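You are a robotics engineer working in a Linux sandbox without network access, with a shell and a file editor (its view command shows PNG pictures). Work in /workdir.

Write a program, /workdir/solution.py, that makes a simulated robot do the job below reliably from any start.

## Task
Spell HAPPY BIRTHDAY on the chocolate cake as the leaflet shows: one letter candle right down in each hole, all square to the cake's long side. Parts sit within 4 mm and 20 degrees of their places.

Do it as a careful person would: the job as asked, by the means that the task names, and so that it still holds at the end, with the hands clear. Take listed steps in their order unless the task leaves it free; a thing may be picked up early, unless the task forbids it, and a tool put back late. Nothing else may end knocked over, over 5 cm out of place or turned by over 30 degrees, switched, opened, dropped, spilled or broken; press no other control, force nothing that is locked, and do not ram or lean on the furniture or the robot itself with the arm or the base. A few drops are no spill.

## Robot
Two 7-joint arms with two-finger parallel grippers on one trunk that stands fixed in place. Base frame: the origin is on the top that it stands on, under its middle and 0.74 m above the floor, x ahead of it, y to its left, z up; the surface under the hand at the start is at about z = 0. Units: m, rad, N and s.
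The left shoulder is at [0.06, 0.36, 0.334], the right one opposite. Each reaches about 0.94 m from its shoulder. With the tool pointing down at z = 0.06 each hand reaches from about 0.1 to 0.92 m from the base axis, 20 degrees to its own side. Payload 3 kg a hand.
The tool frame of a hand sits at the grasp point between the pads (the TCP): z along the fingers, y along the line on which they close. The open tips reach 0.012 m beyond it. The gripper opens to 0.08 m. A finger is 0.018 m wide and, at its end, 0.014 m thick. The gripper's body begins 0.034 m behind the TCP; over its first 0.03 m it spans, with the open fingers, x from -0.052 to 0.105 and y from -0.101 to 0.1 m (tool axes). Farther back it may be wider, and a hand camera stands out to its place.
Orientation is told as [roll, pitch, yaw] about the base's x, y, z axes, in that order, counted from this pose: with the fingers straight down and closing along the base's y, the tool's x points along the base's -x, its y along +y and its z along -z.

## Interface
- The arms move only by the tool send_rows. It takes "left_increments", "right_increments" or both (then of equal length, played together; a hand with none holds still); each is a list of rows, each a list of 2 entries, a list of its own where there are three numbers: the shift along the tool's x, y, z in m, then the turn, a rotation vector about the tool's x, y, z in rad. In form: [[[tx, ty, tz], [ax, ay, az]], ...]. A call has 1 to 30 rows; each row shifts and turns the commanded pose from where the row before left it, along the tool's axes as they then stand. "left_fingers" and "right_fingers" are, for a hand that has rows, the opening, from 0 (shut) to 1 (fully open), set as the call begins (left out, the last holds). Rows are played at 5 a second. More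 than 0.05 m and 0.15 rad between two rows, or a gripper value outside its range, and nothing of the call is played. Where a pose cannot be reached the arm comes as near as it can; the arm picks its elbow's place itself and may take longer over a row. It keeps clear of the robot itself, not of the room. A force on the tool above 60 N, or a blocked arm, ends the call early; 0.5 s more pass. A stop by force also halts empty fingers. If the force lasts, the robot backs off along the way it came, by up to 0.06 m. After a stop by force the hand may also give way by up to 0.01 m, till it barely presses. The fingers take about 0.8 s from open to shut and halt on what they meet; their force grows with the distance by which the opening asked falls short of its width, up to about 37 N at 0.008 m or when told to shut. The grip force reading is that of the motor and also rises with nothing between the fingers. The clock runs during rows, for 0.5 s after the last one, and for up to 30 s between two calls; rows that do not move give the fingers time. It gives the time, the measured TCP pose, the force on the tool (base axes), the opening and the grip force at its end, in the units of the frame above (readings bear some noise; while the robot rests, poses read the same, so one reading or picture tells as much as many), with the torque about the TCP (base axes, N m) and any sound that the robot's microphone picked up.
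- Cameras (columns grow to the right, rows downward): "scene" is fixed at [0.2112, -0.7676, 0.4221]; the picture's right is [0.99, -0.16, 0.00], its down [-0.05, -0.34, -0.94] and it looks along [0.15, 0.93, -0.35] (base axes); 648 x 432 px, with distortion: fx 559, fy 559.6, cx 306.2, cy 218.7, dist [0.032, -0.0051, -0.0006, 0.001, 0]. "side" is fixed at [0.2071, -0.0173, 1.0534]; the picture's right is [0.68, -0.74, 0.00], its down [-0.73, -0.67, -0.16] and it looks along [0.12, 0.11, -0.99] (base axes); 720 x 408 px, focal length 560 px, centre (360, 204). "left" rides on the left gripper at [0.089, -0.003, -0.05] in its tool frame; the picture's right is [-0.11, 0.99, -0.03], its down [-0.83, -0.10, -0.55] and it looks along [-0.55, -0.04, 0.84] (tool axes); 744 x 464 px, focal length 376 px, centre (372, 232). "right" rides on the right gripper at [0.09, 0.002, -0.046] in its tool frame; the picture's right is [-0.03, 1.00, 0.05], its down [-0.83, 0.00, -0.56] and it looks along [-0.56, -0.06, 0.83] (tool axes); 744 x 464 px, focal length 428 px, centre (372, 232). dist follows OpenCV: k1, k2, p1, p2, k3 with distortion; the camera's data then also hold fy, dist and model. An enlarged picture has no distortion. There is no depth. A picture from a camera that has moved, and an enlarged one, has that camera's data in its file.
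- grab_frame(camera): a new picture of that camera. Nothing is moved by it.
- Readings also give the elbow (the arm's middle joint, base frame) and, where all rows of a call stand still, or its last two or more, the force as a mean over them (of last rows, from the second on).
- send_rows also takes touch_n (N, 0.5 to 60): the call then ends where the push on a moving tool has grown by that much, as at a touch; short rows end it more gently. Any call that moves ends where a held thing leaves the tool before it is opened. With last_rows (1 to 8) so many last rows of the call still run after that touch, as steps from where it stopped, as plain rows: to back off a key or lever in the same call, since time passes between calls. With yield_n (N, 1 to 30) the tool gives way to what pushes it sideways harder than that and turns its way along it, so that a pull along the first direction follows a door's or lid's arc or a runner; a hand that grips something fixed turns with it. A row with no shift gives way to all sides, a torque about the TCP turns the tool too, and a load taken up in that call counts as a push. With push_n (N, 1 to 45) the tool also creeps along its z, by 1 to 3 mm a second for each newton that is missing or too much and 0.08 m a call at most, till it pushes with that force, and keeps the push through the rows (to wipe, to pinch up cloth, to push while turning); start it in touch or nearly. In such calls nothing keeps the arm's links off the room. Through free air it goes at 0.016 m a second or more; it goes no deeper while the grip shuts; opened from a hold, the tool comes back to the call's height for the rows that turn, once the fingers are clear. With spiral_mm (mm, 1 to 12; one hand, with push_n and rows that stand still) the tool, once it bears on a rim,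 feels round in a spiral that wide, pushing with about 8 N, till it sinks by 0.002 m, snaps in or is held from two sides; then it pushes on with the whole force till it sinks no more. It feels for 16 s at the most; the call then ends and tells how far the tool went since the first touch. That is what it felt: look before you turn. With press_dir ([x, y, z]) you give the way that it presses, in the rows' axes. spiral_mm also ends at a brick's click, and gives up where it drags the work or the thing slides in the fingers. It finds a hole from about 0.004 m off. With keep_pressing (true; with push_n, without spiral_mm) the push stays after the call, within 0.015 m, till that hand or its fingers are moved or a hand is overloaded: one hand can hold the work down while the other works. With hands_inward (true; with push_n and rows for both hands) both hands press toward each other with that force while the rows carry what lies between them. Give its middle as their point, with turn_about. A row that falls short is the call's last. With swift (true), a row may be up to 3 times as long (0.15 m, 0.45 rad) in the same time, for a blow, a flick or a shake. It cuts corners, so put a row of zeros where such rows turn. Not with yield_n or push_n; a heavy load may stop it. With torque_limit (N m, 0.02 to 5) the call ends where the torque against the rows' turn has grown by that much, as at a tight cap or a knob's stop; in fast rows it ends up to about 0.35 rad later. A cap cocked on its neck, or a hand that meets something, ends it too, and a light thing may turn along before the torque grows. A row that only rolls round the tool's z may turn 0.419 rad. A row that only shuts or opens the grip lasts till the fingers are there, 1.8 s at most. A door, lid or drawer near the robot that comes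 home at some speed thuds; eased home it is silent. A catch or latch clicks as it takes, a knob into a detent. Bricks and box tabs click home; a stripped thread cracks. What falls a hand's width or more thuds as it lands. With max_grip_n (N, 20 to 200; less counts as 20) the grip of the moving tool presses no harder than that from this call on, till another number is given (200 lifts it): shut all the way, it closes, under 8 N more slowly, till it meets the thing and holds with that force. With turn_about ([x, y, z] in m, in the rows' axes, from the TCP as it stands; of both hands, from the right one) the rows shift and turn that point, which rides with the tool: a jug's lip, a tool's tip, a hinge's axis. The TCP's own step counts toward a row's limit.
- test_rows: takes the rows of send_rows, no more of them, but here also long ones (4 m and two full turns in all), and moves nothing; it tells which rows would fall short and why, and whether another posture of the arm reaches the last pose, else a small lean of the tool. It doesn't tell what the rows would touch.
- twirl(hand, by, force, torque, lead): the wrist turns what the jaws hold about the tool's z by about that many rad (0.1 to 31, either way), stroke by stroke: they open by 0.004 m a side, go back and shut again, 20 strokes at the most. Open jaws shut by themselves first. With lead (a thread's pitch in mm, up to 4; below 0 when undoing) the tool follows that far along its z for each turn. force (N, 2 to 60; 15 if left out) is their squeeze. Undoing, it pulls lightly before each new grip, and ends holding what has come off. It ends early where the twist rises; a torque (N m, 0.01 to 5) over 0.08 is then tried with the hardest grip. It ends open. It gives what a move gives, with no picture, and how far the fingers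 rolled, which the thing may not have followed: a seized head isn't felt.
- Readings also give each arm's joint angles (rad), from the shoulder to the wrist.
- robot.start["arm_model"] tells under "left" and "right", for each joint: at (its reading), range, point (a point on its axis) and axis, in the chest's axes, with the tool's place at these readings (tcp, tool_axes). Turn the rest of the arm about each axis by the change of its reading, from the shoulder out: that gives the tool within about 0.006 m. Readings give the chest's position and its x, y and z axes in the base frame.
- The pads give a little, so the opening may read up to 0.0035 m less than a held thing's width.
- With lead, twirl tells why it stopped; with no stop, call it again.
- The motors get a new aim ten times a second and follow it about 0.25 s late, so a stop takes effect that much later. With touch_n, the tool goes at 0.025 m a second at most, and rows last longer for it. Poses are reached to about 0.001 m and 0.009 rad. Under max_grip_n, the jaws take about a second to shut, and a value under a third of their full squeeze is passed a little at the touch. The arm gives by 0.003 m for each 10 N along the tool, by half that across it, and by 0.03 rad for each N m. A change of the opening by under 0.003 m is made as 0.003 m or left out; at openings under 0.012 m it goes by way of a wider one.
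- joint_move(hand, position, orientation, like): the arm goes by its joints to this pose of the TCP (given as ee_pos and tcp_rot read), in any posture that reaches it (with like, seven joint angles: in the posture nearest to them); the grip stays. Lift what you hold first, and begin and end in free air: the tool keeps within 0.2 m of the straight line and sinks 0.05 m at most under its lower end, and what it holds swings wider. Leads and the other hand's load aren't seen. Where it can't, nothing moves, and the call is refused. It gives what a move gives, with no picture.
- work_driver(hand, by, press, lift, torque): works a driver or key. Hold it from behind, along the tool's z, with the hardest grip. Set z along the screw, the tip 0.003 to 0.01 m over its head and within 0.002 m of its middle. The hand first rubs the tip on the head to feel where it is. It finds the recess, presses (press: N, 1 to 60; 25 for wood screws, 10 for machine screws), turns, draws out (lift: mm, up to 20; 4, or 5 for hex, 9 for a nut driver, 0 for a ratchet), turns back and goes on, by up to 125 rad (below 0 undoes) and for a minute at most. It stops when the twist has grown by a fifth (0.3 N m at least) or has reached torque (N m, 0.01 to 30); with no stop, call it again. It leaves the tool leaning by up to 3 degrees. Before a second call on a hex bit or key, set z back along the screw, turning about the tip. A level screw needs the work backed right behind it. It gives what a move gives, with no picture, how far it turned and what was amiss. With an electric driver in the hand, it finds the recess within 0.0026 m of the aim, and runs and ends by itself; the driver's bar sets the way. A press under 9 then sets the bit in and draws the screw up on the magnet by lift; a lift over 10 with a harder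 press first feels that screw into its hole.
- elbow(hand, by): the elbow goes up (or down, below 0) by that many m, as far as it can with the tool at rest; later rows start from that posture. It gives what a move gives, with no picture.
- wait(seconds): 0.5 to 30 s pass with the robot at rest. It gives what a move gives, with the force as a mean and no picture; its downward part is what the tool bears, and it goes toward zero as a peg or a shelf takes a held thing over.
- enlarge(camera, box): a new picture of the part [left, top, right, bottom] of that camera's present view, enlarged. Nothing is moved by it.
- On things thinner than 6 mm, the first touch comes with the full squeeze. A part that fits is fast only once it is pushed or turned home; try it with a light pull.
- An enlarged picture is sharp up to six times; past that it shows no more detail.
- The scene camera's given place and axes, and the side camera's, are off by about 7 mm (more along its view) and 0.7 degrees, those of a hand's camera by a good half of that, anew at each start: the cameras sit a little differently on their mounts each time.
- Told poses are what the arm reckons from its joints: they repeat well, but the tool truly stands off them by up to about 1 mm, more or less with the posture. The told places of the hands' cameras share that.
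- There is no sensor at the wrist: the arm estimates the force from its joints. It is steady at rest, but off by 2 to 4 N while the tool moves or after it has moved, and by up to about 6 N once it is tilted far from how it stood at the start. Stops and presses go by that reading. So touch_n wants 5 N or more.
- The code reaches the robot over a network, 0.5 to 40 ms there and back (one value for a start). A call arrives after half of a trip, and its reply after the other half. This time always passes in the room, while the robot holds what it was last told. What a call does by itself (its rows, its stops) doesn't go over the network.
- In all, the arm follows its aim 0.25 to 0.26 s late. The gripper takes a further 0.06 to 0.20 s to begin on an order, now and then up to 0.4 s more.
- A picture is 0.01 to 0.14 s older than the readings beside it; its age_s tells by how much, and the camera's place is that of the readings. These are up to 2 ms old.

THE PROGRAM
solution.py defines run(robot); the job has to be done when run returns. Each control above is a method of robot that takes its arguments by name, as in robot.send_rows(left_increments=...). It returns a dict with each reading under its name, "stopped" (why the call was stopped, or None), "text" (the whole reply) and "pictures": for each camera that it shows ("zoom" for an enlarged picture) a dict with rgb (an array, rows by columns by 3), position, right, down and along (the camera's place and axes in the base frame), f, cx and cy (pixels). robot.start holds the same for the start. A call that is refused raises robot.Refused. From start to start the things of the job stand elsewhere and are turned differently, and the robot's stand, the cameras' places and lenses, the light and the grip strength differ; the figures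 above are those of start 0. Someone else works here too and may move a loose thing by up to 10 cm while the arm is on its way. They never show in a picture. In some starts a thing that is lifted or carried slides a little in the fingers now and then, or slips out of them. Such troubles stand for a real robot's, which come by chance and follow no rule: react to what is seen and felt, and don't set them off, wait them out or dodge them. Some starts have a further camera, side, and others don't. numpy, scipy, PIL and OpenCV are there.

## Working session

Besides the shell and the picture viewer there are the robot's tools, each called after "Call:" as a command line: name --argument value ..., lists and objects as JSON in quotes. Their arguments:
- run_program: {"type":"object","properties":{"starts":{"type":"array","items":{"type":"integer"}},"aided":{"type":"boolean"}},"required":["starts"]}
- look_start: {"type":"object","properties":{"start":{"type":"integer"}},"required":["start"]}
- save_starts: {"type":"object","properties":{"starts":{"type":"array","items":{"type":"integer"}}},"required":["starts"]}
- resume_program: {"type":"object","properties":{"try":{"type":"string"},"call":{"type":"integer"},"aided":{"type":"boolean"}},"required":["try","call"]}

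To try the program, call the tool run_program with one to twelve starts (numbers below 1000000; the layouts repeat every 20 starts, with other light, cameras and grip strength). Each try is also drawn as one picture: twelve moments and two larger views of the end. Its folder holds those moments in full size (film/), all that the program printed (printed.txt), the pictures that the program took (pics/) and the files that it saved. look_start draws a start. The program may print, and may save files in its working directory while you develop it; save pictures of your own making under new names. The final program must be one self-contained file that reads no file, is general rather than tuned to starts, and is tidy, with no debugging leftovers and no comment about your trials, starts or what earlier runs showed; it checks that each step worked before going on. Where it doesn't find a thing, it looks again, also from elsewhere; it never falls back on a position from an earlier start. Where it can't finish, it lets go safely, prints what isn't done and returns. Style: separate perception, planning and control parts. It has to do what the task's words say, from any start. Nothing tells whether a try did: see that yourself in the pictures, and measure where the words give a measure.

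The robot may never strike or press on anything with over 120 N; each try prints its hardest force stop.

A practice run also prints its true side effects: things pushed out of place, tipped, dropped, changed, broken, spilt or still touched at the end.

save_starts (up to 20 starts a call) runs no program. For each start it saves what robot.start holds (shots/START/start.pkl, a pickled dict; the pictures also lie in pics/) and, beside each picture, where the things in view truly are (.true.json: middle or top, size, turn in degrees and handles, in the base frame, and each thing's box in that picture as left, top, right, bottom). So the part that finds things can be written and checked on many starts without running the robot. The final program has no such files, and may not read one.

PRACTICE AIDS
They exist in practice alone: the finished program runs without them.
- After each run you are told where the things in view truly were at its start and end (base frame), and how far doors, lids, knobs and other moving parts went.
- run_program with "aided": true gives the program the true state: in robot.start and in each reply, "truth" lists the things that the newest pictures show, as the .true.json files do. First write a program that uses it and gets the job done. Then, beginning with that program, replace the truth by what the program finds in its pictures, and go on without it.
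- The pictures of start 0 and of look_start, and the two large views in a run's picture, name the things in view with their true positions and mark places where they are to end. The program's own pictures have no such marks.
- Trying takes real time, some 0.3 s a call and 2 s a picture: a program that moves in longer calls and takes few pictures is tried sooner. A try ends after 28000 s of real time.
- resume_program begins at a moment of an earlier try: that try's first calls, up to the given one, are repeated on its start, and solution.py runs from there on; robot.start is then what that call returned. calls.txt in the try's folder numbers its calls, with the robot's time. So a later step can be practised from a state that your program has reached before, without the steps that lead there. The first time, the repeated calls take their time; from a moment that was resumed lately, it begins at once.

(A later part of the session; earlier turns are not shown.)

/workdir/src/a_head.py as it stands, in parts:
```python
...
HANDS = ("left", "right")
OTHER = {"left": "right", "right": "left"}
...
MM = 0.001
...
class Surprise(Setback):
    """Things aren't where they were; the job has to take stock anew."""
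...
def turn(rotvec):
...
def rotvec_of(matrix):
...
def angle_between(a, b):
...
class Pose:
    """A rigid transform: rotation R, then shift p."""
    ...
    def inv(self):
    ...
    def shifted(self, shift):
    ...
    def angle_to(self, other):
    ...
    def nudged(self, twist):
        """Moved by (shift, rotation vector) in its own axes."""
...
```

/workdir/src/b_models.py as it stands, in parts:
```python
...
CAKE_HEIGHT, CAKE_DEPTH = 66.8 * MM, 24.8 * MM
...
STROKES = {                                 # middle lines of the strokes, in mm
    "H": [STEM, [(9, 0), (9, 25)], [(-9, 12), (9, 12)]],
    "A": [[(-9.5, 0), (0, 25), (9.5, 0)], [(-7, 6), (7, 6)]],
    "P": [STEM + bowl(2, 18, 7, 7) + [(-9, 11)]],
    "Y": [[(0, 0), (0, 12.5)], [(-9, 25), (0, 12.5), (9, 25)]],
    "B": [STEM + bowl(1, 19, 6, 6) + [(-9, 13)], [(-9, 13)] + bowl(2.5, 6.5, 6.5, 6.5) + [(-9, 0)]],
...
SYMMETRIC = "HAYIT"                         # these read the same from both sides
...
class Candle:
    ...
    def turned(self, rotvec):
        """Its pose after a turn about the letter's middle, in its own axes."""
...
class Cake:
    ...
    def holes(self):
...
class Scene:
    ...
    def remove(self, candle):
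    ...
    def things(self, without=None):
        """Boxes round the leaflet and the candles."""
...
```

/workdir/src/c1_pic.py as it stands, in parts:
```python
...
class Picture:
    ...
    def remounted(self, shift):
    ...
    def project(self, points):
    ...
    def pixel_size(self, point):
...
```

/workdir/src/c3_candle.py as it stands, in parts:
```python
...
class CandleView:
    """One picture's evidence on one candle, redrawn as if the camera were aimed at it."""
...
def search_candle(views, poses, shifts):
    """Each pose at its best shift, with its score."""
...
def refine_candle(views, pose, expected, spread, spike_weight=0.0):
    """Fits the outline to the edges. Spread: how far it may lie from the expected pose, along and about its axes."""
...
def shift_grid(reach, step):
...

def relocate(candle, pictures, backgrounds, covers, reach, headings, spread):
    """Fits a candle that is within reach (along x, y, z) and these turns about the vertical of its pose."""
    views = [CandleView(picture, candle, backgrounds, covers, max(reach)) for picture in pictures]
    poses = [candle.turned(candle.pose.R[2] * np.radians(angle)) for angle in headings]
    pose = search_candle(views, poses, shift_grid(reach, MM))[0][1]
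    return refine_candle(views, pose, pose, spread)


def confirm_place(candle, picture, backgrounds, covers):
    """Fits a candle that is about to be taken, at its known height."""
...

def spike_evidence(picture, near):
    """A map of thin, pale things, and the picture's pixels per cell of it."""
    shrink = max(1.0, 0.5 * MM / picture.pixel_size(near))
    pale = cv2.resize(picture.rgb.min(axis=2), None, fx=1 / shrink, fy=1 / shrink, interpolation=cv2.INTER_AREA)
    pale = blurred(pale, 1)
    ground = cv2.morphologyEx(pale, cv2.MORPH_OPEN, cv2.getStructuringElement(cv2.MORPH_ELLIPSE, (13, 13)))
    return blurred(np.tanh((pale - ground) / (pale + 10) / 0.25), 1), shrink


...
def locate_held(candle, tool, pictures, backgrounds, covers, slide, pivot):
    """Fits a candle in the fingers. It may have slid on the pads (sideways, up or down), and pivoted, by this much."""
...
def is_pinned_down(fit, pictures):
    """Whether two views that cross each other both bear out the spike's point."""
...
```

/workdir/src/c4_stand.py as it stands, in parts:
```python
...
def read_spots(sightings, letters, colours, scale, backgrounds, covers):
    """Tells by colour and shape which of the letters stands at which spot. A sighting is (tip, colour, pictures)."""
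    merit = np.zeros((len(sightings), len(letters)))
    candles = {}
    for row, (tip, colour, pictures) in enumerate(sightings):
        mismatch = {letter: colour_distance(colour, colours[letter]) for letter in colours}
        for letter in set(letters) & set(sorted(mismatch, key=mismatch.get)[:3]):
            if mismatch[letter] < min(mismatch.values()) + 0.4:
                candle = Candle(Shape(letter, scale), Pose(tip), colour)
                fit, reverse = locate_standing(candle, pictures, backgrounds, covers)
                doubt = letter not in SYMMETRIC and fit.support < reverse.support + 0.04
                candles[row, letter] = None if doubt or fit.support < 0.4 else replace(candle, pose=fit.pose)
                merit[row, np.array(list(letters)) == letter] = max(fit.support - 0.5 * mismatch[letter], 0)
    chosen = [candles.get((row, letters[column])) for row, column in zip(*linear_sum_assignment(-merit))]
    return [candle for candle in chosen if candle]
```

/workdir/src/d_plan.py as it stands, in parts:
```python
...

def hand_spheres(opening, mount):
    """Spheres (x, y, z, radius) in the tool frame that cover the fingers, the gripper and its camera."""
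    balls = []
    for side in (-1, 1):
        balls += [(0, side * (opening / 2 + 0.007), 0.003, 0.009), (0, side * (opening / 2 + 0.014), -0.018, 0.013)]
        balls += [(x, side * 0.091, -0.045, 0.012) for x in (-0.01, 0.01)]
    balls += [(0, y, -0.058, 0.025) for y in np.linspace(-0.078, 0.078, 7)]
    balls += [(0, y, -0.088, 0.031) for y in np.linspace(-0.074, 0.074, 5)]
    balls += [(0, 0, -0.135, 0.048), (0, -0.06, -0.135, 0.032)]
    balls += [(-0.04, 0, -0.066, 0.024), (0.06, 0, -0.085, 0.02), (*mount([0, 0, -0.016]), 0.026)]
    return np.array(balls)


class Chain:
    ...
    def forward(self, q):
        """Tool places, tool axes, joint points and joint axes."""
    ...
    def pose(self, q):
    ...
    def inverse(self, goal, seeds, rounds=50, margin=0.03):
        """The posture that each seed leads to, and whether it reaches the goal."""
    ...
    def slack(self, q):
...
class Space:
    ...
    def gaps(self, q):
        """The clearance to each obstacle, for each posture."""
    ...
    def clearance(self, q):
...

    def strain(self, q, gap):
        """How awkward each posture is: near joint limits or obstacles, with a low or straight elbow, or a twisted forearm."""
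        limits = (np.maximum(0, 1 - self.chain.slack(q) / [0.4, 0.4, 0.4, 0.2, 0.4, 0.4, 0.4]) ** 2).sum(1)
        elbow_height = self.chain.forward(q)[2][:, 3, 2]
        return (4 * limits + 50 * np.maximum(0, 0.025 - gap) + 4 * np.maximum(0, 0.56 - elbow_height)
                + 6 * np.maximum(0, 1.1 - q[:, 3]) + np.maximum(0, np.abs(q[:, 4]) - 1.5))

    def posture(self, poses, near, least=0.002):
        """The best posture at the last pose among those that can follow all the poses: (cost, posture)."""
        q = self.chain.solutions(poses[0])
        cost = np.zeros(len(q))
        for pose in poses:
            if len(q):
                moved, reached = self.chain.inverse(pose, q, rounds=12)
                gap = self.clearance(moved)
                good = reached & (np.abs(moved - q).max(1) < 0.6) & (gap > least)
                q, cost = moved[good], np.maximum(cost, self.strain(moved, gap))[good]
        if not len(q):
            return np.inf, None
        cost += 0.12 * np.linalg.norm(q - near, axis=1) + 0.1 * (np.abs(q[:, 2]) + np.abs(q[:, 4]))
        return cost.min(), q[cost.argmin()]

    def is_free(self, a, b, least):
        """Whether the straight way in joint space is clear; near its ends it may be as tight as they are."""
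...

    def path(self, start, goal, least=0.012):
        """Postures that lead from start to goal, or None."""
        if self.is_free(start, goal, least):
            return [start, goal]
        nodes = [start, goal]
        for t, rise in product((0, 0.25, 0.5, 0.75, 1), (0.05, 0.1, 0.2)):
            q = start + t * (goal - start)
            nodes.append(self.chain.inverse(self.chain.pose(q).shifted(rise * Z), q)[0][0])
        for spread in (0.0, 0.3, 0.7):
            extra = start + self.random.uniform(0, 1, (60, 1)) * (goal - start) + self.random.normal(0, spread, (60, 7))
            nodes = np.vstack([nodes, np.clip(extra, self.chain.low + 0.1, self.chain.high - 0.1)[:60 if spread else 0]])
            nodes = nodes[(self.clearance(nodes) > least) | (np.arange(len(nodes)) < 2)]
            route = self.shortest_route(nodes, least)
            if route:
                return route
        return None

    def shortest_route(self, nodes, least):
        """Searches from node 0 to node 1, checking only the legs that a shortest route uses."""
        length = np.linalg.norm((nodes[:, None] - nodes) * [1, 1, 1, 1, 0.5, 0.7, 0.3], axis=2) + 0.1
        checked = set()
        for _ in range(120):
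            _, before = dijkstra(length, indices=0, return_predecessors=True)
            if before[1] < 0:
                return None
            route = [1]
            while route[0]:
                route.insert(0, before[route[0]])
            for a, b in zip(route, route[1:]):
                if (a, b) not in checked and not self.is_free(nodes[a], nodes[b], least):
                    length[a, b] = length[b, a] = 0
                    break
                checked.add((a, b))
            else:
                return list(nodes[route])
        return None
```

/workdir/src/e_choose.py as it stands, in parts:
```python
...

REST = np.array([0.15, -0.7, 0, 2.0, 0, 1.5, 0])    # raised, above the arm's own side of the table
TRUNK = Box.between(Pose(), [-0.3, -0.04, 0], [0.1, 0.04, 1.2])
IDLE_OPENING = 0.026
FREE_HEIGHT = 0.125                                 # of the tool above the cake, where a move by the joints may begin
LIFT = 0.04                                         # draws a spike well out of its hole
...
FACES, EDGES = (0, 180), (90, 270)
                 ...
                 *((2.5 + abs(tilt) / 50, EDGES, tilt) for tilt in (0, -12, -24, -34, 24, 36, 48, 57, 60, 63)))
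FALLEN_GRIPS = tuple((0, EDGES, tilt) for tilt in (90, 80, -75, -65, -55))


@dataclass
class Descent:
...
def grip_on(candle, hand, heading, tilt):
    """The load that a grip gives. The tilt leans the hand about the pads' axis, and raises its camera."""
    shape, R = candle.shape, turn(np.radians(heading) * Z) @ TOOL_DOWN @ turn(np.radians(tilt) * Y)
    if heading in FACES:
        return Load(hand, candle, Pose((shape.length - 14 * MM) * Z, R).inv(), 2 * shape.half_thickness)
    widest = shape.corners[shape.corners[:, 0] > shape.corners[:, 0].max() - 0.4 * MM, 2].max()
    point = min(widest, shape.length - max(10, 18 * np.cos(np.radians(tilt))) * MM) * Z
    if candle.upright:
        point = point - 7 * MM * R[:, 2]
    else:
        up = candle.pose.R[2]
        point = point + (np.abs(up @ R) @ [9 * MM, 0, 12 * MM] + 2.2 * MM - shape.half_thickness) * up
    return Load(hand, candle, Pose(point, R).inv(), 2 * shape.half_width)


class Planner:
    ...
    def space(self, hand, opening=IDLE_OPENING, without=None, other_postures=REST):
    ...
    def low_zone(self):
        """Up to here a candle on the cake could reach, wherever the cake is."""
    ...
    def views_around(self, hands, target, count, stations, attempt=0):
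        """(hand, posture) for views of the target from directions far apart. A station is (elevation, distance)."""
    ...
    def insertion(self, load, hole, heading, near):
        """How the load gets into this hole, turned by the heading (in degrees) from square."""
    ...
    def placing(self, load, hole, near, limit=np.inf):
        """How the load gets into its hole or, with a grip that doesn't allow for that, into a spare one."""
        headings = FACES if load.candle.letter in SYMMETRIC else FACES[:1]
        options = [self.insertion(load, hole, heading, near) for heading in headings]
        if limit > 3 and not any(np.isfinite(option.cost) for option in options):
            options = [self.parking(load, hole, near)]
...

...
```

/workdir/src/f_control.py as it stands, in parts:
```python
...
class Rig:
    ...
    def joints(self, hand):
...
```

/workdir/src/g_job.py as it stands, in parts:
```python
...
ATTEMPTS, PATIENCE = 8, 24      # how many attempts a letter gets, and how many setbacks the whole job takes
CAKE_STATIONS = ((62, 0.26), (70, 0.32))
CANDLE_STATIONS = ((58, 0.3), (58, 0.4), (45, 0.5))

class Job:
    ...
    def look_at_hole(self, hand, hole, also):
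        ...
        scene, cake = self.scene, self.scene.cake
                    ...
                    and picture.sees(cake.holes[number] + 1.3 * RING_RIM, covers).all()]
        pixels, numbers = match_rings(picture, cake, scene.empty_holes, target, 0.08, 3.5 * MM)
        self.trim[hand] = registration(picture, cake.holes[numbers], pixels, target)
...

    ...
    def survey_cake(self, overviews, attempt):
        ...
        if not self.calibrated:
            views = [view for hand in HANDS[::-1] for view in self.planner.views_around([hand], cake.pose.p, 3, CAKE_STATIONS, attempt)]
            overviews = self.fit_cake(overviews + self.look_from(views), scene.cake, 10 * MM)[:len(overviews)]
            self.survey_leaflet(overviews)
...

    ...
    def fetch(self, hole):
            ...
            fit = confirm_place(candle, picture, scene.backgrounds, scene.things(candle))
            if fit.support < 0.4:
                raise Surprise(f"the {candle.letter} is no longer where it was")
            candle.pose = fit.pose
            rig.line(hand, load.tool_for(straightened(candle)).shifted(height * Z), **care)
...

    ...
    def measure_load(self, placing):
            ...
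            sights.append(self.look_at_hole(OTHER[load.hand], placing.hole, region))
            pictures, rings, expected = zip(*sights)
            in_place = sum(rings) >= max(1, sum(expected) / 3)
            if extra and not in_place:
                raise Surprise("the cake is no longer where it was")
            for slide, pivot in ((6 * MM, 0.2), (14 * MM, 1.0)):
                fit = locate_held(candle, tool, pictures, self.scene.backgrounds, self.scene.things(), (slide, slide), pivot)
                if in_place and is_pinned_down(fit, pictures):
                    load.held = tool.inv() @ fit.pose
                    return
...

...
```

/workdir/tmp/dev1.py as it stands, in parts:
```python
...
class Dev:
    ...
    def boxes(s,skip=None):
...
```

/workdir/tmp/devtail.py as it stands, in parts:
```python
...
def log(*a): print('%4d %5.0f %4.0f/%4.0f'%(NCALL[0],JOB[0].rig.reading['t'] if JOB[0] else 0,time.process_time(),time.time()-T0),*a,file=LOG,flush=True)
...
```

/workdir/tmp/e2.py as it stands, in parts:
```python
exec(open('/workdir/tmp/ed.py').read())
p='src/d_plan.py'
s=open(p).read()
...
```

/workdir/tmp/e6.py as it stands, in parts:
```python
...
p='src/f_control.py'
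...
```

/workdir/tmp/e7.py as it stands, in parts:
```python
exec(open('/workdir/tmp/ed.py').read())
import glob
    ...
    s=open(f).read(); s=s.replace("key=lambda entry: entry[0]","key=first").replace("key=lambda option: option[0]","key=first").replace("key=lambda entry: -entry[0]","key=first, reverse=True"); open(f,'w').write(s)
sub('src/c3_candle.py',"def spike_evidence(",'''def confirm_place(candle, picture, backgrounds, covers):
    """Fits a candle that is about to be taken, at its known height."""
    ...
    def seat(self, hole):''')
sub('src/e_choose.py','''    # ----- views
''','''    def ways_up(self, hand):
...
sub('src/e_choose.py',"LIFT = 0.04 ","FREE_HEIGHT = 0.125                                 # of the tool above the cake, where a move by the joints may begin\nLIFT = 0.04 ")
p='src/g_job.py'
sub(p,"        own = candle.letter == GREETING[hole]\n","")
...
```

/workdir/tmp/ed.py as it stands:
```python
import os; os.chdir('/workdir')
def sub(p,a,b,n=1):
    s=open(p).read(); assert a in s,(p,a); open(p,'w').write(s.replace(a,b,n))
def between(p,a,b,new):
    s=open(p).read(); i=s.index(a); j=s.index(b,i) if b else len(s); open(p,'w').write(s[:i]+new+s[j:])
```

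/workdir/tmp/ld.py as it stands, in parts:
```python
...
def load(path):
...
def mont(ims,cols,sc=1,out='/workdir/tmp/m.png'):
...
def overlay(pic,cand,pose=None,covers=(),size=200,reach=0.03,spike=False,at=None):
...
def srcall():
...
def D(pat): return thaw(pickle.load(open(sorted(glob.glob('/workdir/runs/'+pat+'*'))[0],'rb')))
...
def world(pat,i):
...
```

```bash
cd /workdir && cat > tmp/x3.py <<'E'
exec(open('/workdir/tmp/ld.py').read()); srcall()
S=(13,7,10,12,8,9,15,16,17,19)
def fit(data,cake,tags,per=(0,0),sp=(0.004,0.007),sig=0.5):
    seen=[(Picture(None,Pose(p,R),f,c,h),px,nr) for t,h,p,R,f,c,px,nr in data if t in tags and len(nr)]
    n=len(seen) if per[0] else 0
    spread=np.r_[0.02,0.02,0.02,0.02,0.1,np.tile([sp[0]]*3+[sp[1]]*3,2),np.tile([per[0]]*3+[per[1]]*3,n)]
    def un(x):
        x=x*spread
        return Cake(cake.pose.nudged([x[0],x[1],x[3],0,0,x[2]]),cake.scale+x[4]),{h:Pose().nudged(t) for h,t in zip(HANDS,x[5:17].reshape(2,6))},x[17:].reshape(-1,6)
    def err(x):
        m,sh,e=un(x)
        g=np.concatenate([(p.remounted(sh[p.hand].nudged(e[i]) if n else sh[p.hand]).project(m.holes[nr])-px).ravel()*p.pixel_size(cake.pose.p)/(sig*MM) for i,(p,px,nr) in enumerate(seen)])
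        return np.r_[g/(1+(g/4)**2)**0.25,x]
    r=least_squares(err,np.zeros(len(spread))); return un(r.x),np.median(np.abs(r.fun[:-len(spread)]))*sig
if __name__=='__main__':
  for name,kw in [('std',dict(tags=('ov','std'))),('all',dict(tags=('ov','std','low','high'))),('lowhigh',dict(tags=('ov','low','high'))),('low',dict(tags=('ov','std','low'))),('high',dict(tags=('ov','std','high'))),
                ('std sig2',dict(tags=('ov','std'),sig=2)),('all sig2',dict(tags=('ov','std','low','high'),sig=2)),
                ('std per',dict(tags=('ov','std'),per=(0.0005,0.0015),sig=0.08)),('all per',dict(tags=('ov','std','low','high'),per=(0.0005,0.0015),sig=0.08))]:
    out=[];sc=[]
    for s in S:
        data,c0,tr=pickle.load(open(f'/workdir/runs/025_start{s}/cal.pkl','rb')); t=tr[0]
        (cake,sh,_),res=fit(data,Cake(Pose(c0[0],c0[1]),c0[2]),**kw)
        if name=='std': print(s,t['centre'],t['size'],round(cake.scale,4),[len(d[-1]) for d in data],round(res,2))
        k=t['size'][0]/0.28
        out.append((cake.pose.p[2]-(t['centre'][2]-t['size'][2]/2+CAKE_HEIGHT*cake.scale))*1000); sc.append(cake.scale/k)
    print(name,np.round(out,1),'mean %.1f sd %.1f'%(np.mean(out),np.std(out)),'scale sd %.4f'%np.std(sc),flush=True)
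E
timeout 570 python tmp/x3.py
```

```text
13 [0.291, 0.062, 0.027] [0.289, 0.185, 0.071] 0.9742 [13, 7, 7, 13, 13, 12, 13, 13, 13, 13, 10, 13, 13, 13, 13, 13, 12, 13, 13, 13] 0.18
7 [0.306, 0.039, 0.03] [0.306, 0.197, 0.076] 1.0341 [13, 11, 10, 13, 12, 11, 13, 13, 13, 11, 13, 13, 13, 13, 13, 13, 13, 13, 13, 13] 0.13
10 [0.289, -0.072, 0.031] [0.299, 0.192, 0.074] 1.0088 [13, 11, 8, 13, 8, 9, 13, 13, 13, 13, 11, 13, 13, 13, 13, 13, 11, 13, 13, 13] 0.18
12 [0.285, 0.028, 0.028] [0.302, 0.194, 0.074] 1.0218 [13, 9, 5, 13, 12, 11, 13, 13, 13, 13, 13, 13, 13, 13, 13, 13, 12, 13, 13, 13] 0.23
8 [0.347, -0.054, 0.026] [0.284, 0.182, 0.07] 0.9579 [12, 13, 13, 13, 13, 13, 13, 13, 13, 13, 13, 13, 13, 13, 13, 13, 13, 13, 13, 13] 0.1
9 [0.32, -0.093, 0.036] [0.31, 0.199, 0.077] 1.0461 [9, 13, 13, 10, 13, 13, 13, 13, 13, 13, 13, 13, 13, 13, 13, 13, 13, 13, 13] 0.09
15 [0.342, -0.021, 0.033] [0.31, 0.199, 0.077] 1.0501 [13, 13, 13, 13, 13, 13, 13, 12, 13, 13, 13, 12, 13, 13, 13, 13, 11, 12, 12, 13] 0.24
16 [0.369, -0.053, 0.029] [0.289, 0.185, 0.071] 0.9745 [12, 13, 13, 13, 12, 13, 13, 13, 13, 13, 13, 13, 13, 13, 13, 13, 13, 13, 13, 13] 0.18
17 [0.39, 0.079, 0.034] [0.31, 0.199, 0.077] 1.0491 [13, 13, 13, 13, 13, 13, 13, 13, 13, 13, 13, 13, 12, 13, 13, 13, 13, 13, 12, 13] 0.11
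19 [0.333, -0.083, 0.03] [0.275, 0.177, 0.068] 0.931 [11, 13, 13, 10, 11, 13, 13, 13, 13, 13, 13, 13, 13, 13, 13, 13, 13, 13, 13] 0.09
std [ 0.9  1.9  1.1  0.8 -0.5  1.6  0.3  3.9 -0.6 -0.3] mean 0.9 sd 1.3 scale sd 0.0017
all [-0.5 -0.  -0.2 -0.2 -0.4  0.5 -0.5  0.3 -0.5 -0.1] mean -0.2 sd 0.3 scale sd 0.0016
lowhigh [-0.3  0.  -0.3 -0.3 -0.4  0.5 -0.5  0.3 -0.6 -0. ] mean -0.2 sd 0.3 scale sd 0.0018
low [ 0.3  0.5  0.2 -0.1 -0.2  0.7 -0.5  1.2 -1.  -0.1] mean 0.1 sd 0.6 scale sd 0.0016
high [-0.6  0.2 -0.1  0.1 -0.6  0.7 -0.2  0.8 -0.1 -0.2] mean 0.0 sd 0.4 scale sd 0.0014
std sig2 [ 1.1  1.5  0.9  0.3 -0.5  1.1  0.4  3.9 -1.  -0.8] mean 0.7 sd 1.3 scale sd 0.0026
all sig2 [-0.4 -0.1 -0.3 -0.1 -0.3  0.5 -0.6  0.4 -0.6 -0.2] mean -0.2 sd 0.4 scale sd 0.0026
std per [-0.8  0.1  0.7 -1.4 -1.2 -0.3  0.9  1.9 -1.  -0.5] mean -0.2 sd 1.0 scale sd 0.0012
all per [-0.6 -0.3 -0.  -0.3 -0.6  0.2  0.2  0.  -0.6 -0.1] mean -0.2 sd 0.3 scale sd 0.0013
```

```bash
cd /workdir && grep -E "PICK|hole [0-9]|SETBACK|stray" runs/021_start10/log.txt | grep -v "refused a move" | cut -c1-230 | sed 's/array//g; s/  */ /g' | head -48
```

```text
 79 128 32/ 128 PICK 0 H right [ 0.449 -0.326 0.003] w 9 tilt 0.0 0.75 [ 0.071 -0.214 0.016 2.739 0.006 0.617 -1.354]
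 89 158 33/ 155 hole 0 True top [ 0.506 -0.265 0.253 2.765 0.11 0.634 -2.107] watch [ 0.481 -0.428 0.312 2.839 0.781 0.569 -1.227] [ 0.131 -0.254 0.173]
 107 178 38/ 195 PICK 1 A left [0.35 0.209 0.002] w 9 tilt 0.0 1.0 [-0.385 -0.681 1.015 2.879 0.798 0.844 -2.17 ]
 125 209 39/ 230 hole 1 True top [-0.41 0.368 1.524 2.436 -0.545 0.768 -1.991] watch [ 0.454 -0.98 -0.441 2.846 0.032 1.218 -1.727] [-0.21 0.256 0.267]
 131 216 41/ 246 hole 1 True top [-0.41 0.368 1.524 2.436 -0.545 0.768 -1.991] watch [ 2.059 -1.187 0.251 2.777 -0.143 1.658 1.693] [0.288 0.292 0.328]
 145 236 45/ 284 PICK 2 P right [0.277 0.224 0.002] w 9 tilt 0.0 0.88 [ 0.82 0.428 0.425 1.918 -0.231 0.843 0.152]
 148 245 47/ 291 SETBACK Refusal the right arm found no clear way [([ 0.143, -0.702, 0.002, 2. , 0.007, 1.501, -0.003]), ([ 2.025, -1.196, 0.274, 2.777, -0.126, 1.655, 1.663])]
 148 245 51/ 299 PICK 2 P right [ 0.374 -0.324 0.003] w 9 tilt 0.0 1.06 [ 0.993 -0.766 -1.048 2.902 -0.869 0.904 -0.651]
 161 273 51/ 330 hole 2 True top [ 1.768 -0.518 -0.976 2.796 -0.641 0.764 1.728] watch [-0.389 0.175 1.036 2.225 0.241 0.986 -1.919] [-0.154 -0.241 0.173]
 178 292 55/ 372 PICK 3 P right [0.277 0.224 0.002] w 9 tilt 12.0 1.03 [ 0.844 0.539 0.433 1.71 -0.23 1.158 0.147]
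 194 321 56/ 405 hole 3 True top [ 1.356 -0.36 -0.487 2.82 0.059 0.703 1.227] watch [ 0.37 -0.084 0.209 2.205 0.249 1.15 -1.957] [-0.179 -0.279 0.267]
 214 342 62/ 456 PICK 4 Y left [0.373 0.328 0.002] w 9 tilt 12.0 0.89 [-0.865 -0.673 0.979 2.852 0.891 1.038 0.542]
 230 371 63/ 485 hole 4 True top [-0.41 0.3 1.546 2.433 -0.202 0.864 0.934] watch [ 1.984 -1.083 0.349 2.719 -0.069 1.595 1.693] [0.288 0.292 0.328]
 231 371 63/ 491 stray right [ 0.595 -1.034 0.139 2.161 0.059 1.548 0.355] [1.148, -1.009, -0.038, 2.15, -0.276, 1.595, 0.705]
 247 391 66/ 524 PICK 5 B right [0.201 0.238 0.001] w 9 tilt 0.0 2.13 [ 0.576 0.531 0.784 1.907 -0.475 0.898 0.139]
 249 396 67/ 528 SETBACK Refusal the right arm found no clear way [([ 0.141, -0.703, 0.005, 2.004, 0.005, 1.497, -0.002]), ([ 1.991, -1.079, 0.344, 2.717, -0.072, 1.595, 1.696])]
 249 396 68/ 529 PICK 5 B right [0.201 0.238 0.001] w 9 tilt 0.0 2.33 [ 0.59 0.524 0.767 1.908 -0.462 0.894 -3.011]
 249 396 70/ 531 SETBACK Refusal the right arm found no clear way [([ 0.141, -0.703, 0.005, 2.004, 0.005, 1.497, -0.002]), ([ 1.991, -1.079, 0.344, 2.717, -0.072, 1.595, 1.696])]
 249 396 73/ 535 PICK 5 B right [0.201 0.238 0.001] w 9 tilt 0.0 2.13 [ 0.576 0.531 0.784 1.907 -0.475 0.898 0.139]
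 250 396 75/ 542 stray right [ 1.774 -1.443 0.35 2.344 -0.259 1.358 1.023] [2.66, -1.15, 0.255, 2.267, -0.845, 1.792, 1.587]
 250 407 77/ 544 SETBACK Refusal the right arm found no clear way [([ 0.14 , -0.702, 0.005, 2.004, 0.005, 1.497, -0.002]), ([ 2.66 , -1.15 , 0.255, 2.267, -0.845, 1.792, 1.587])]
 250 407 80/ 550 PICK 5 B right [0.201 0.238 0.001] w 9 tilt 0.0 2.33 [ 0.59 0.524 0.767 1.908 -0.462 0.894 -3.011]
 250 407 83/ 554 SETBACK Refusal the right arm found no clear way [([ 0.14 , -0.702, 0.005, 2.004, 0.005, 1.497, -0.002]), ([ 2.66 , -1.15 , 0.255, 2.267, -0.845, 1.792, 1.587])]
 299 491 104/ 639 PICK 5 B right [0.202 0.237 0.001] w 25 tilt 12.0 1.22 [ 0.822 0.436 0.504 1.931 0.001 0.86 -1.745]
 313 527 105/ 664 hole 5 True top [ 0.661 -0.194 0. 2.765 0.272 0.405 -0.775] watch [ 0.261 -0.905 0.565 2.846 0.673 0.995 -0.612] [ 0.258 -0.207 0.267]
 329 545 107/ 685 PICK 6 I right [ 0.448 -0.387 0.003] w 9 tilt 0.0 0.75 [-0.062 -0.222 -0.006 2.747 -0.002 0.617 1.582]
 344 571 108/ 707 hole 6 True top [ 0.602 -0.185 0.133 2.69 0.035 0.639 1.072] watch [ 0.202 -0.89 0.485 2.847 0.648 1.046 -0.92 ] [ 0.21 -0.256 0.267]
 360 589 111/ 733 PICK 7 R left [ 0.299 -0.261 0.002] w 9 tilt 0.0 1.41 [ 0.673 0.6 0.616 1.725 -0.413 0.95 -3.337]
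 377 620 111/ 779 hole 7 True top [ 0.853 0.119 0.159 2.316 -0.031 0.712 0.656] watch [ 0.759 -0.705 -0.594 2.828 0.024 0.885 -1.65 ] [-0.165 0.201 0.211]
 393 639 115/ 826 PICK 8 T left [0.362 0.269 0.002] w 9 tilt 0.0 1.26 [-0.546 -0.73 1.004 2.91 0.825 0.872 0.999]
 408 664 116/ 847 hole 8 True top [ 0.244 0.082 0.803 2.402 -0.098 0.688 0.745] watch [-0.163 -0.739 0.394 2.85 0.736 1.134 -2.149] [-0.165 0.201 0.211]
 421 680 116/ 869 SETBACK Setback the left arm fell short: out of reach [([ 0.393, 0.326, 0.552, 2.452, -0.403, 0.442, 0.937]), ([-0.11 , -0.73 , 0.346, 2.855, 0.705, 1.11 , -2.122])]
 424 685 116/ 874 SETBACK Setback the left arm fell short: out of reach [([ 0.295, 0.037, 0.714, 2.454, -0.04 , 0.654, 0.686]), ([-0.11 , -0.73 , 0.346, 2.855, 0.705, 1.11 , -2.122])]
 424 685 120/ 877 PICK 8 T right [ 0.315 -0.047 0.038] w 9 tilt 0.0 0.96 [ 0.85 -0.177 0.039 2.7 0.012 0.619 1.251]
 430 699 120/ 890 SETBACK Surprise the T is no longer where it was [([ 0.131, -0.698, 0.01 , 1.998, 0.009, 1.503, -0.009]), ([ 0.836, -0.175, 0.054, 2.697, 0.014, 0.623, 1.255])]
 470 756 134/ 964 PICK 8 T right [ 0.315 -0.047 0.038] w 9 tilt 0.0 1.01 [ 0.897 -0.178 -0.011 2.7 -0.003 0.619 -1.875]
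 474 767 134/ 973 SETBACK Surprise the T is no longer where it was [([ 0.147, -0.7 , 0.003, 1.998, 0. , 1.501, 0.003]), ([ 0.874, -0.18 , 0.014, 2.7 , -0.003, 0.62 , -1.876])]
 515 834 148/1053 PICK 8 T left [ 0.315 -0.047 0.038] w 9 tilt 0.0 0.92 [ 0.953 0.029 0.059 2.452 -0.003 0.661 0.634]
 524 853 148/1071 SETBACK Surprise the T is no longer where it was [([ 0.922, 0.028, 0.091, 2.452, -0.007, 0.658, 0.637]), ([ 0.14 , -0.7 , 0.002, 2. , 0.009, 1.503, -0.009])]
 564 910 160/1142 PICK 8 T left [ 0.315 -0.047 0.038] w 9 tilt 0.0 1.07 [ 0.998 0.028 0.014 2.453 -0.001 0.66 -2.5 ]
 574 930 160/1162 SETBACK Surprise the T is no longer where it was [([ 0.86 , 0.028, 0.152, 2.454, -0.009, 0.656, -2.496]), ([ 0.145, -0.702, 0.003, 2.002, 0.002, 1.496, -0.005])]
 612 989 176/1236 PICK 8 T right [ 0.315 -0.047 0.038] w 9 tilt 0.0 1.01 [ 0.895 -0.179 -0.009 2.701 -0.003 0.619 -1.876]
 616 1001 176/1247 SETBACK Surprise the T is no longer where it was [([ 0.148, -0.698, 0.003, 1.998, -0.002, 1.501, 0.002]), ([ 0.881, -0.176, 0.005, 2.697, 0.003, 0.627, -1.88 ])]
 657 1066 191/1324 PICK 8 T right [ 0.315 -0.047 0.038] w 9 tilt 0.0 0.96 [ 0.856 -0.178 0.033 2.7 0.01 0.619 1.254]
 662 1082 192/1337 SETBACK Surprise the T is no longer where it was [([ 0.148, -0.696, 0.002, 1.997, 0.003, 1.504, 0. ]), ([ 0.829, -0.176, 0.061, 2.697, 0.019, 0.627, 1.246])]
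 702 1144 206/1413 PICK 9 H right [0.299 0.342 0.001] w 9 tilt 0.0 1.46 [ 0.844 0.848 0.582 1.297 -0.473 1.133 0.125]
 716 1175 207/1452 hole 9 True top [-0.937 0.752 1.918 2.754 -0.922 0.942 -1.021] watch [ 0.605 -0.209 -0.04 2.343 0.221 1.138 -1.957] [-0.179 -0.278 0.267]
 735 1200 211/1504 PICK 10 D right [ 0.451 -0.265 0.003] w 25 tilt 0.0 0.62 [ 0.235 -0.182 0.006 2.705 0.002 0.619 0.075]
```

```bash
cd /workdir && python - <<'E'
exec(open('tmp/ed.py').read())
p='src/d_plan.py'
between(p,'    def path(self','    def shortest_route','''    def path(self, start, goal, least=0.012):
        """Postures that lead from start to goal, or None."""
        if self.is_free(start, goal, least):
            return [start, goal]
        nodes = [start, goal, REST]
        for t, rise in product((0, 0.25, 0.5, 0.75, 1), (0.05, 0.1, 0.2)):
            q = start + t * (goal - start)
            nodes.append(self.chain.inverse(self.chain.pose(q).shifted(rise * Z), q)[0][0])
        for count, spread in ((0, 0), (60, 0.2), (60, 0.4), (60, 0.7)):
            extra = self.random.dirichlet([0.5] * 3, count) @ nodes[:3] + self.random.normal(0, spread, (count, 7))
            others = np.vstack([nodes[2:], np.clip(extra, self.chain.low + 0.1, self.chain.high - 0.1)])
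            route = self.shortest_route(np.vstack([start, goal, others[self.clearance(others) > least]]), least)
            if route:
                return route
        return None

''')
sub(p,'''def hand_spheres(''','''REST = np.array([0.15, -0.7, 0, 2.0, 0, 1.5, 0])    # raised, above the arm's own side of the table


def hand_spheres(''')
sub('src/e_choose.py','''REST = np.array([0.15, -0.7, 0, 2.0, 0, 1.5, 0])    # raised, above the arm's own side of the table
''','')
between(p,'    def strain(self','    def posture(self','''    def strain(self, q, gap):
        """How awkward each posture is: near joint limits or obstacles, with a low or straight elbow, or twisted."""
        limits = (np.maximum(0, 1 - self.chain.slack(q) / [0.4, 0.4, 0.4, 0.2, 0.4, 0.4, 0.4]) ** 2).sum(1)
        twist = np.maximum(0, np.abs(np.c_[q[:, 0] + q[:, 2], q[:, 2], q[:, 4]]) - [1.6, 1.8, 1.5]) @ [3, 1, 1]
        elbow_height = self.chain.forward(q)[2][:, 3, 2]
        return (4 * limits + twist + 50 * np.maximum(0, 0.025 - gap) + 4 * np.maximum(0, 0.56 - elbow_height)
                + 6 * np.maximum(0, 1.1 - q[:, 3]))

''')
E
cat > tmp/x4.py <<'E'
exec(open('/workdir/tmp/ld.py').read()); srcall()
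for pat,i,h,goal in [('021_start10/d0148_set',10,'right',[0.82,0.428,0.425,1.918,-0.231,0.843,0.152]),('021_start10/d0249_set',10,'right',[0.576,0.531,0.784,1.907,-0.475,0.898,0.139]),('021_start10/d0250_set',10,'right',[0.576,0.531,0.784,1.907,-0.475,0.898,0.139]),('021_start13/d0140_set',13,'left',REST),('021_start9/d0565_set',9,'right',REST)]:
    pl,ld,_=world(pat,i); goal=np.array(goal)
    sp=pl.space(h,other_postures=pl.rig.joints(OTHER[h])); sp.boxes.append(pl.low_zone())
    g=sp.gaps(np.linspace(pl.rig.joints(h),goal,20)); print(pat,len(g),[(k,(g[k,0]*1000).round(),(g[k].min()*1000).round()) for k in range(len(g)) if g[k].min()<0.012])
    for _ in range(3):
        t=time.time(); r=pl.route(h,goal,ld); print('   ',r and len(r),r and np.abs(np.diff(r,axis=0)).max(1).sum().round(1),round(time.time()-t,1))
E
python tmp/x4.py
```

```text
021_start10/d0148_set 34 [(0, np.float64(59.0), np.float64(-109.0)), (33, np.float64(329.0), np.float64(-49.0))]
    4 3.2 2.4
    4 2.8 0.8
    4 2.9 1.4
021_start10/d0249_set 34 [(0, np.float64(46.0), np.float64(-109.0)), (33, np.float64(328.0), np.float64(-55.0))]
    4 3.1 1.5
    5 3.4 1.7
    4 3.4 1.4
021_start10/d0250_set 34 [(0, np.float64(163.0), np.float64(-106.0)), (33, np.float64(440.0), np.float64(-75.0))]
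    5 3.3 1.9
    4 4.3 2.0
    4 3.4 2.2
021_start13/d0140_set 34 [(1, np.float64(14.0), np.float64(-7.0)), (33, np.float64(22.0), np.float64(-63.0))]
    None None 0.9
    None None 1.2
    4 3.6 1.6
021_start9/d0565_set 34 [(33, np.float64(51.0), np.float64(-50.0))]
    4 2.4 0.5
    4 2.6 0.6
    4 3.9 1.6
```

```bash
cd /workdir && cat > tmp/x5.py <<'E'
exec(open('/workdir/tmp/ld.py').read()); srcall()
ims=[]
def conf2(candle,picture,backgrounds,covers,tilt):
    vertical = np.abs(candle.pose.R[2]) > 0.7
    spread = np.r_[np.where(vertical, 0.0003, 0.005), np.where(vertical, 0.1, tilt)]
    return relocate(candle, [picture], backgrounds, covers, (12 * MM, 12 * MM, 0), (0,), spread)
for n in ['021_start11/d0282_conf','021_start12/d0298_conf','021_start12/d0394_conf','021_start12/d0473_conf','021_start12/d0106_conf','021_start12/d0441_conf']:
    c,p,PAL,cov=D(n)
    f=confirm_place(c,p,PAL,cov); ims.append(overlay(p,c,f.pose,size=300))
    for t in (0.005,0.04):
        g=conf2(c,p,PAL,cov,t); o=c.pose.inv()@g.pose; print(n,round(f.support,2),round(g.support,2),(o.p*1000).round(1),np.degrees(rotvec_of(o.R)).round(1),np.degrees(rotvec_of(g.pose.R)).round(1))
    ims.append(overlay(p,c,g.pose,size=300))
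mont(ims,4)
E
python tmp/x5.py
```

```text
021_start11/d0282_conf 0.38 0.38 [1.9 1.  0.1] [  0.    0.  -11.6] [-3.1 -0.2 72.5]
021_start11/d0282_conf 0.38 0.53 [1.  3.6 0.2] [ 3.4  1.3 -4.8] [-1.4  3.6 79.1]
021_start12/d0298_conf 0.56 0.56 [-5.2 -3.9 -0.2] [ 0.1 -0.  -4.7] [ -0.9   2.1 -92.8]
021_start12/d0298_conf 0.56 0.87 [-4.  -2.3 -0.2] [ 2.3 -1.6 -1.7] [ -0.3  -0.9 -89.7]
021_start12/d0394_conf 0.25 0.4 [ 4.   9.8 -0.5] [-0.1  0.  -3.2] [ 2.5  0.4 79.4]
021_start12/d0394_conf 0.25 0.97 [ 2.6  4.6 -0.1] [-6.1  1.9  2.7] [-3.8 -2.5 85.2]
021_start12/d0473_conf 0.17 0.49 [ -4.  -10.1  -0.6] [-0.  -0.  -4.4] [ -4.7   0.8 -81.8]
021_start12/d0473_conf 0.17 0.65 [ -2.8 -12.4  -0.5] [-2.2 -1.6 -2.2] [ -7.6   1.1 -79.5]
021_start12/d0106_conf 0.86 0.86 [0.8 1.  0. ] [-0.1  0.  -5.3] [-2.   0.2 98.2]
021_start12/d0106_conf 0.86 0.96 [-0.   0.7  0.1] [-0.7  1.2 -5.4] [-3.4  0.5 98.1]
021_start12/d0441_conf 0.71 0.71 [0.9 0.9 0.1] [-0.1 -0.  -5.8] [-3.   0.1 84.3]
021_start12/d0441_conf 0.71 0.93 [ 0.9 -1.2  0.1] [-2.3 -0.1 -5.3] [-4.6 -1.6 84.8]
```

View /workdir/tmp/m.png

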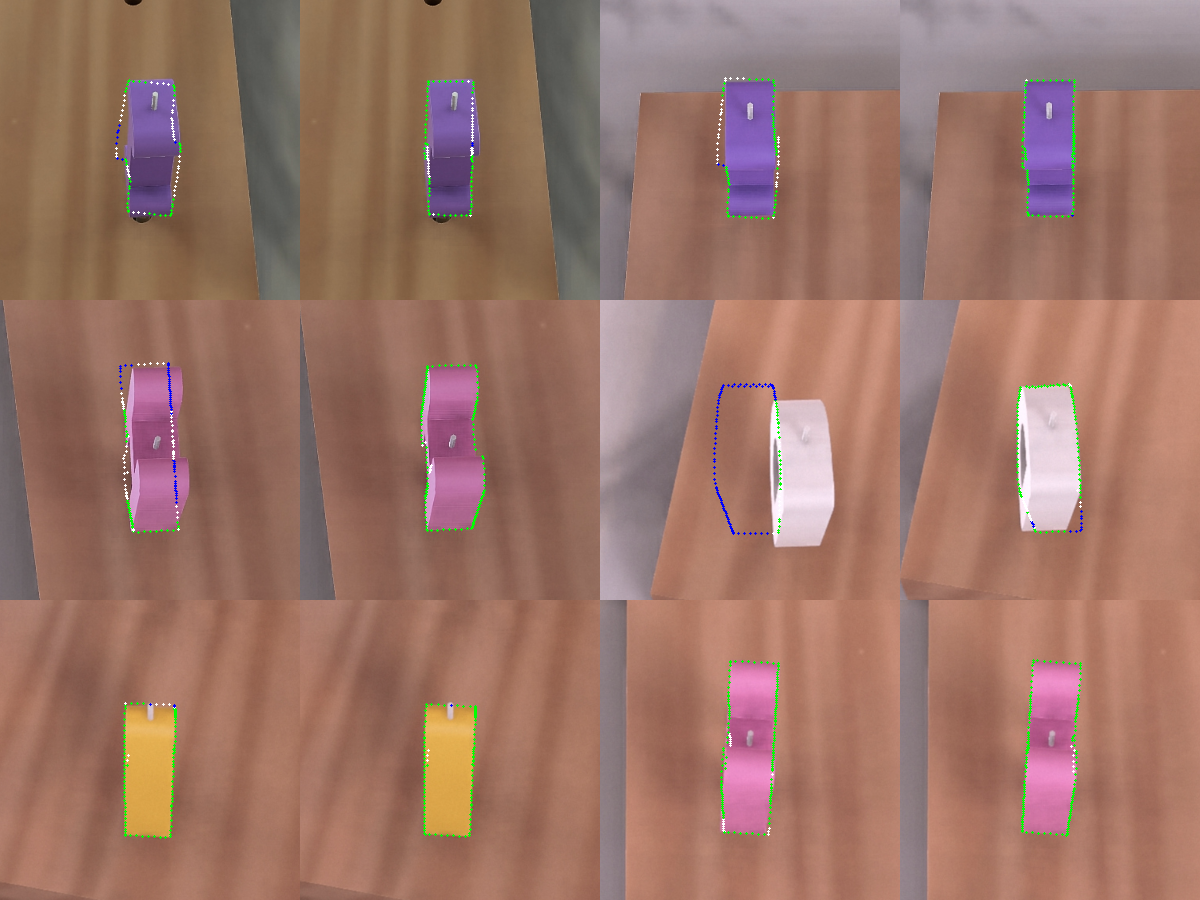

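```bash
cd /workdir && python - <<'E'
exec(open('tmp/ed.py').read())
p='src/c3_candle.py'
between(p,'def relocate(','def spike_evidence','''def relocate(candle, pictures, backgrounds, covers, reach, turns, spread):
    """Fits a candle that is within reach (along x, y, z) and about these turns (in its own axes) of its pose."""
    views = [CandleView(picture, candle, backgrounds, covers, max(reach)) for picture in pictures]
    pose = search_candle(views, [candle.turned(rotvec) for rotvec in turns], shift_grid(reach, MM))[0][1]
    return refine_candle(views, pose, pose, spread)


def confirm_place(candle, picture, backgrounds, covers):
    """Fits a candle that is about to be taken, at its known height. In its hole it may lean another way by now."""
    vertical = np.abs(candle.pose.R[2]) > 0.7
    spread = np.r_[np.where(vertical, 0.0003, 0.005), np.where(vertical, 0.1, [0.04, 0.02, 0.02])]
    fits = [relocate(candle, [picture], backgrounds, covers, (12 * MM, 12 * MM, 0), [lean * X], spread) for lean in (0, -0.1, 0.1)]
    return max(fits, key=lambda fit: fit.support - 0.3 * fit.pose.angle_to(candle.pose))


def locate_seated(candle, pictures, backgrounds, covers):
    """Fits a candle that was set in a hole, where it may have stuck or turned."""
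    spread = (0.003, 0.003, 0.01, 0.04, 0.04, 0.5)
    near, far = (relocate(candle, pictures, backgrounds, covers, np.array([3, 3, height]) * MM, np.outer(np.radians(headings), Z), spread)
                 for height, headings in ((2, [0]), (12, range(-40, 41, 10))))
    return far if far.support > near.support + 0.05 else near


''')
p='src/e_choose.py'
sub(p,'''FALLEN_GRIPS = tuple((0, EDGES, tilt) for tilt in (90, 80, -75, -65, -55))
''','''FALLEN_GRIPS = tuple((0, EDGES, tilt) for tilt in (90, 80, -75, -65, -55))
# Of the grasp point under the letter's top. The pads must lie on a bar of the T and the I: a bare stem wedges in their groove.
GRIP_DEPTH = {**dict.fromkeys(STROKES, 14 * MM), "T": 9 * MM, "I": 18 * MM}
''')
sub(p,'Pose((shape.length - 14 * MM) * Z, R)','Pose((shape.length - GRIP_DEPTH[shape.letter]) * Z, R)')
sub(p,'''        headings = FACES if load.candle.letter in SYMMETRIC else FACES[:1]
        options = [self.insertion(load, hole, heading, near) for heading in headings]
''','''        options = [self.insertion(load, hole, 0, near)]
        if load.candle.letter in SYMMETRIC:
            reverse = self.insertion(load, hole, 180, near)
            options.append(replace(reverse, cost=reverse.cost + 2.5))
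''')
p='src/c4_stand.py'
sub(p,'''                doubt = letter not in SYMMETRIC and fit.support < reverse.support + 0.04
''','''                doubt = letter not in SYMMETRIC and fit.support < reverse.support + 0.04
                if letter in SYMMETRIC and fit.pose.R[1, 0] > 0:      # its front is the face that it shows the robot
                    fit.pose = fit.pose @ Pose(R=turn(np.pi * Z))
''')
p='src/g_job.py'
sub(p,'''CAKE_STATIONS = ((62, 0.26), (70, 0.32))
''','''FLAT_STATIONS, STEEP_STATIONS = ((32, 0.26), (36, 0.3), (40, 0.26), (55, 0.26)), ((88, 0.22), (84, 0.28), (70, 0.3))
''')
sub(p,'''            views = [view for hand in HANDS[::-1] for view in self.planner.views_around([hand], cake.pose.p, 3, CAKE_STATIONS, attempt)]
''','''            views = [view for hand, stations in product(HANDS[::-1], (FLAT_STATIONS, STEEP_STATIONS))
                     for view in self.planner.views_around([hand], cake.pose.p, 2, stations, attempt)]
''')
sub(p,'''FLAT_STATIONS, STEEP_STATIONS = ((32, 0.26), (36, 0.3), (40, 0.26), (55, 0.26)), ((88, 0.22), (84, 0.28), (70, 0.3))''','''FLAT_STATIONS, STEEP_STATIONS = ((32, 0.26), (36, 0.3), (40, 0.26)), ((88, 0.22), (84, 0.28))''')
sub(p,'''scene.cake, 10 * MM)[:len(overviews)]''','''scene.cake, 9 * MM)[:len(overviews)]''')
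sub(p,'''            if fit.support < 0.4:
                raise Surprise(f"the {candle.letter} is no longer where it was")''','''            if fit.support < 0.4:
                scene.remove(candle)
                raise Surprise(f"the {candle.letter} is no longer where it was")''')
sub(p,'''            pictures, rings, expected = zip(*sights)
            in_place = sum(rings) >= max(1, sum(expected) / 3)
            if extra and not in_place:
                raise Surprise("the cake is no longer where it was")
            for slide, pivot in ((6 * MM, 0.2), (14 * MM, 1.0)):
                fit = locate_held(candle, tool, pictures, self.scene.backgrounds, self.scene.things(), (slide, slide), pivot)
                if in_place and is_pinned_down(fit, pictures):
''','''            pictures = [picture for picture, rings, _ in sights if rings]
            if not pictures or sum(3 * rings - expected for _, rings, expected in sights) < 0:
                if extra:
                    raise Surprise("the cake is no longer where it was")
                continue
            for slide, pivot in ((6 * MM, 0.2), (14 * MM, 1.0)):
                fit = locate_held(candle, tool, pictures, self.scene.backgrounds, self.scene.things(), (slide, slide), pivot)
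                if is_pinned_down(fit, pictures):
''')
sub(p,'target, 0.08, 3.5 * MM)','target, 0.08, 3 * MM)')
E
./build.sh dev; cat tmp/v1.py; cat > tmp/x6.py <<'E'
exec(open('/workdir/tmp/ld.py').read()); srcall()
import re
E0=[];E1=[];S=[];T=[]
for s in (7,9,11,12,14):
  for l in open(f'/workdir/runs/021_start{s}/log.txt'):
    if ' confirm ' in l and 'true err' in l:
        n=int(l.split()[0]); v=[np.array(x.split(),float) for x in re.findall(r'\[([^\]]+)\]',l)]
        tip,mid,rot,err=v[-4:]; tilt=float(l.split('tilt')[1].split()[0])
        c,p,PAL,cov=D(f'021_start{s}/d{n:04d}_conf'); ctr=Z*c.shape.length/2
        old=c.pose@Pose(tip*MM,turn(np.radians(rot))); truth=old(ctr)-err*MM
        f=confirm_place(c,p,PAL,cov); e=(f.pose(ctr)-truth)*1000
        E0.append(err[:2]);E1.append(e[:2]);S.append(f.support);T.append([np.degrees(angle_between(q.R[:,2],Z))-tilt for q in(old,f.pose)])
print(np.std(E0,0),np.std(E1,0),np.abs(E0).max(0),np.abs(E1).max(0),np.sort(S)[:8],np.mean(T,0),np.std(T,0))
E
time python tmp/x6.py
```

```text
2003 solution.py
exec(open('/workdir/tmp/ld.py').read()); srcall()
def truescene(i):
    T=things(i); c=[t for t in T if 'cake' in t['name']][0]; s=c['size'][0]/0.2962
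    z0=c['foot_top_z'][0]; sc=Scene(Cake(Pose([*c['centre'][:2],z0+CAKE_HEIGHT*s],turn(Z*np.radians(c['yaw']))),s))
    l=[t for t in T if 'leaflet' in t['name']][0]; R=turn(Z*np.radians(l['yaw']))@turn(X*np.radians(60))
    sc.leaflet=Box(Pose(np.array(l['centre'])+0.012*R[:,2]*[1,1,0],R),np.array([0.218,0.158,0.011]))
    for t in T:
        if 'letter' in t['name']:
            sh=Shape(t['name'][7].upper(),s); sc.off_cake.append(Candle(sh,Pose(np.array(t['centre'])-sh.length/2*Z,turn(Z*np.radians(t['yaw']))),np.array(COLOURS[sh.letter])))
    for sg in (1,-1):
        P=np.array([k.pose.p[:2] for k in sc.off_cake if k.pose.p[1]*sg>0],np.float32); m,sz,a=cv2.minAreaRect(P)
        sc.stands.append(Box(Pose([*m,z0+0.013*s],turn(Z*np.radians(a))),np.array([0.105,0.105,0.013])*s))
    return sc
def plan(i):
    rig=Rig(FakeRobot(i)); eyes=Eyes(rig); sc=truescene(i); P=Planner(rig,eyes,sc); rig.reading=dict(rig.reading)
    for h in HANDS: rig.reading[h+'_joint angles']=REST
    t0=time.time(); out='%2d(%d) '%(i,len(sc.off_cake))
    out+=''.join(str(len(P.views_around(HANDS,st.pose.p+0.03*Z,3,((58,0.3),(58,0.4),(45,0.5))))) for st in sc.stands)
    hole=0
    while hole<13:
        P.tried.clear()
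        try: ld=P.picking(hole)
        except Setback: out+=' !!'+GREETING[hole]; hole+=1; continue
        sc.remove(ld.candle); pl=P.placing(ld,hole,ld.source.posture); tilt=round(np.degrees(angle_between(ld.held.R[:,2],-Z)))
        out+=' %s%s%s%s%s:%.0f'%(GREETING[hole],ld.hand[0],'E'*int(ld.width>0.012),tilt or '','' if pl.own_view else 'b',ld.source.cost+pl.cost)
        ld.candle.pose=pl.seat; sc.on_cake[pl.hole]=ld.candle
        if pl.hole==hole: sc.done.add(hole); hole+=1
        else: out+='>%d'%pl.hole
    return out+' %.0fs'%(time.time()-t0)
if __name__=='__main__':
    from multiprocessing import Pool
    with Pool(2) as p:
        for r in p.imap(plan,list(map(int,sys.argv[1:])) or range(20)): print(r,flush=True)
[0.9712 0.6723] [0.7583 0.629 ] [7.1 2.4] [3.1281 2.3728] [0.7651 0.7672 0.7701 0.7819 0.8163 0.8196 0.8295 0.8307] [-0.6823 -0.3398] [1.0214 0.7386]
real	0m50.213s
user	0m49.038s
sys	0m1.037s
```

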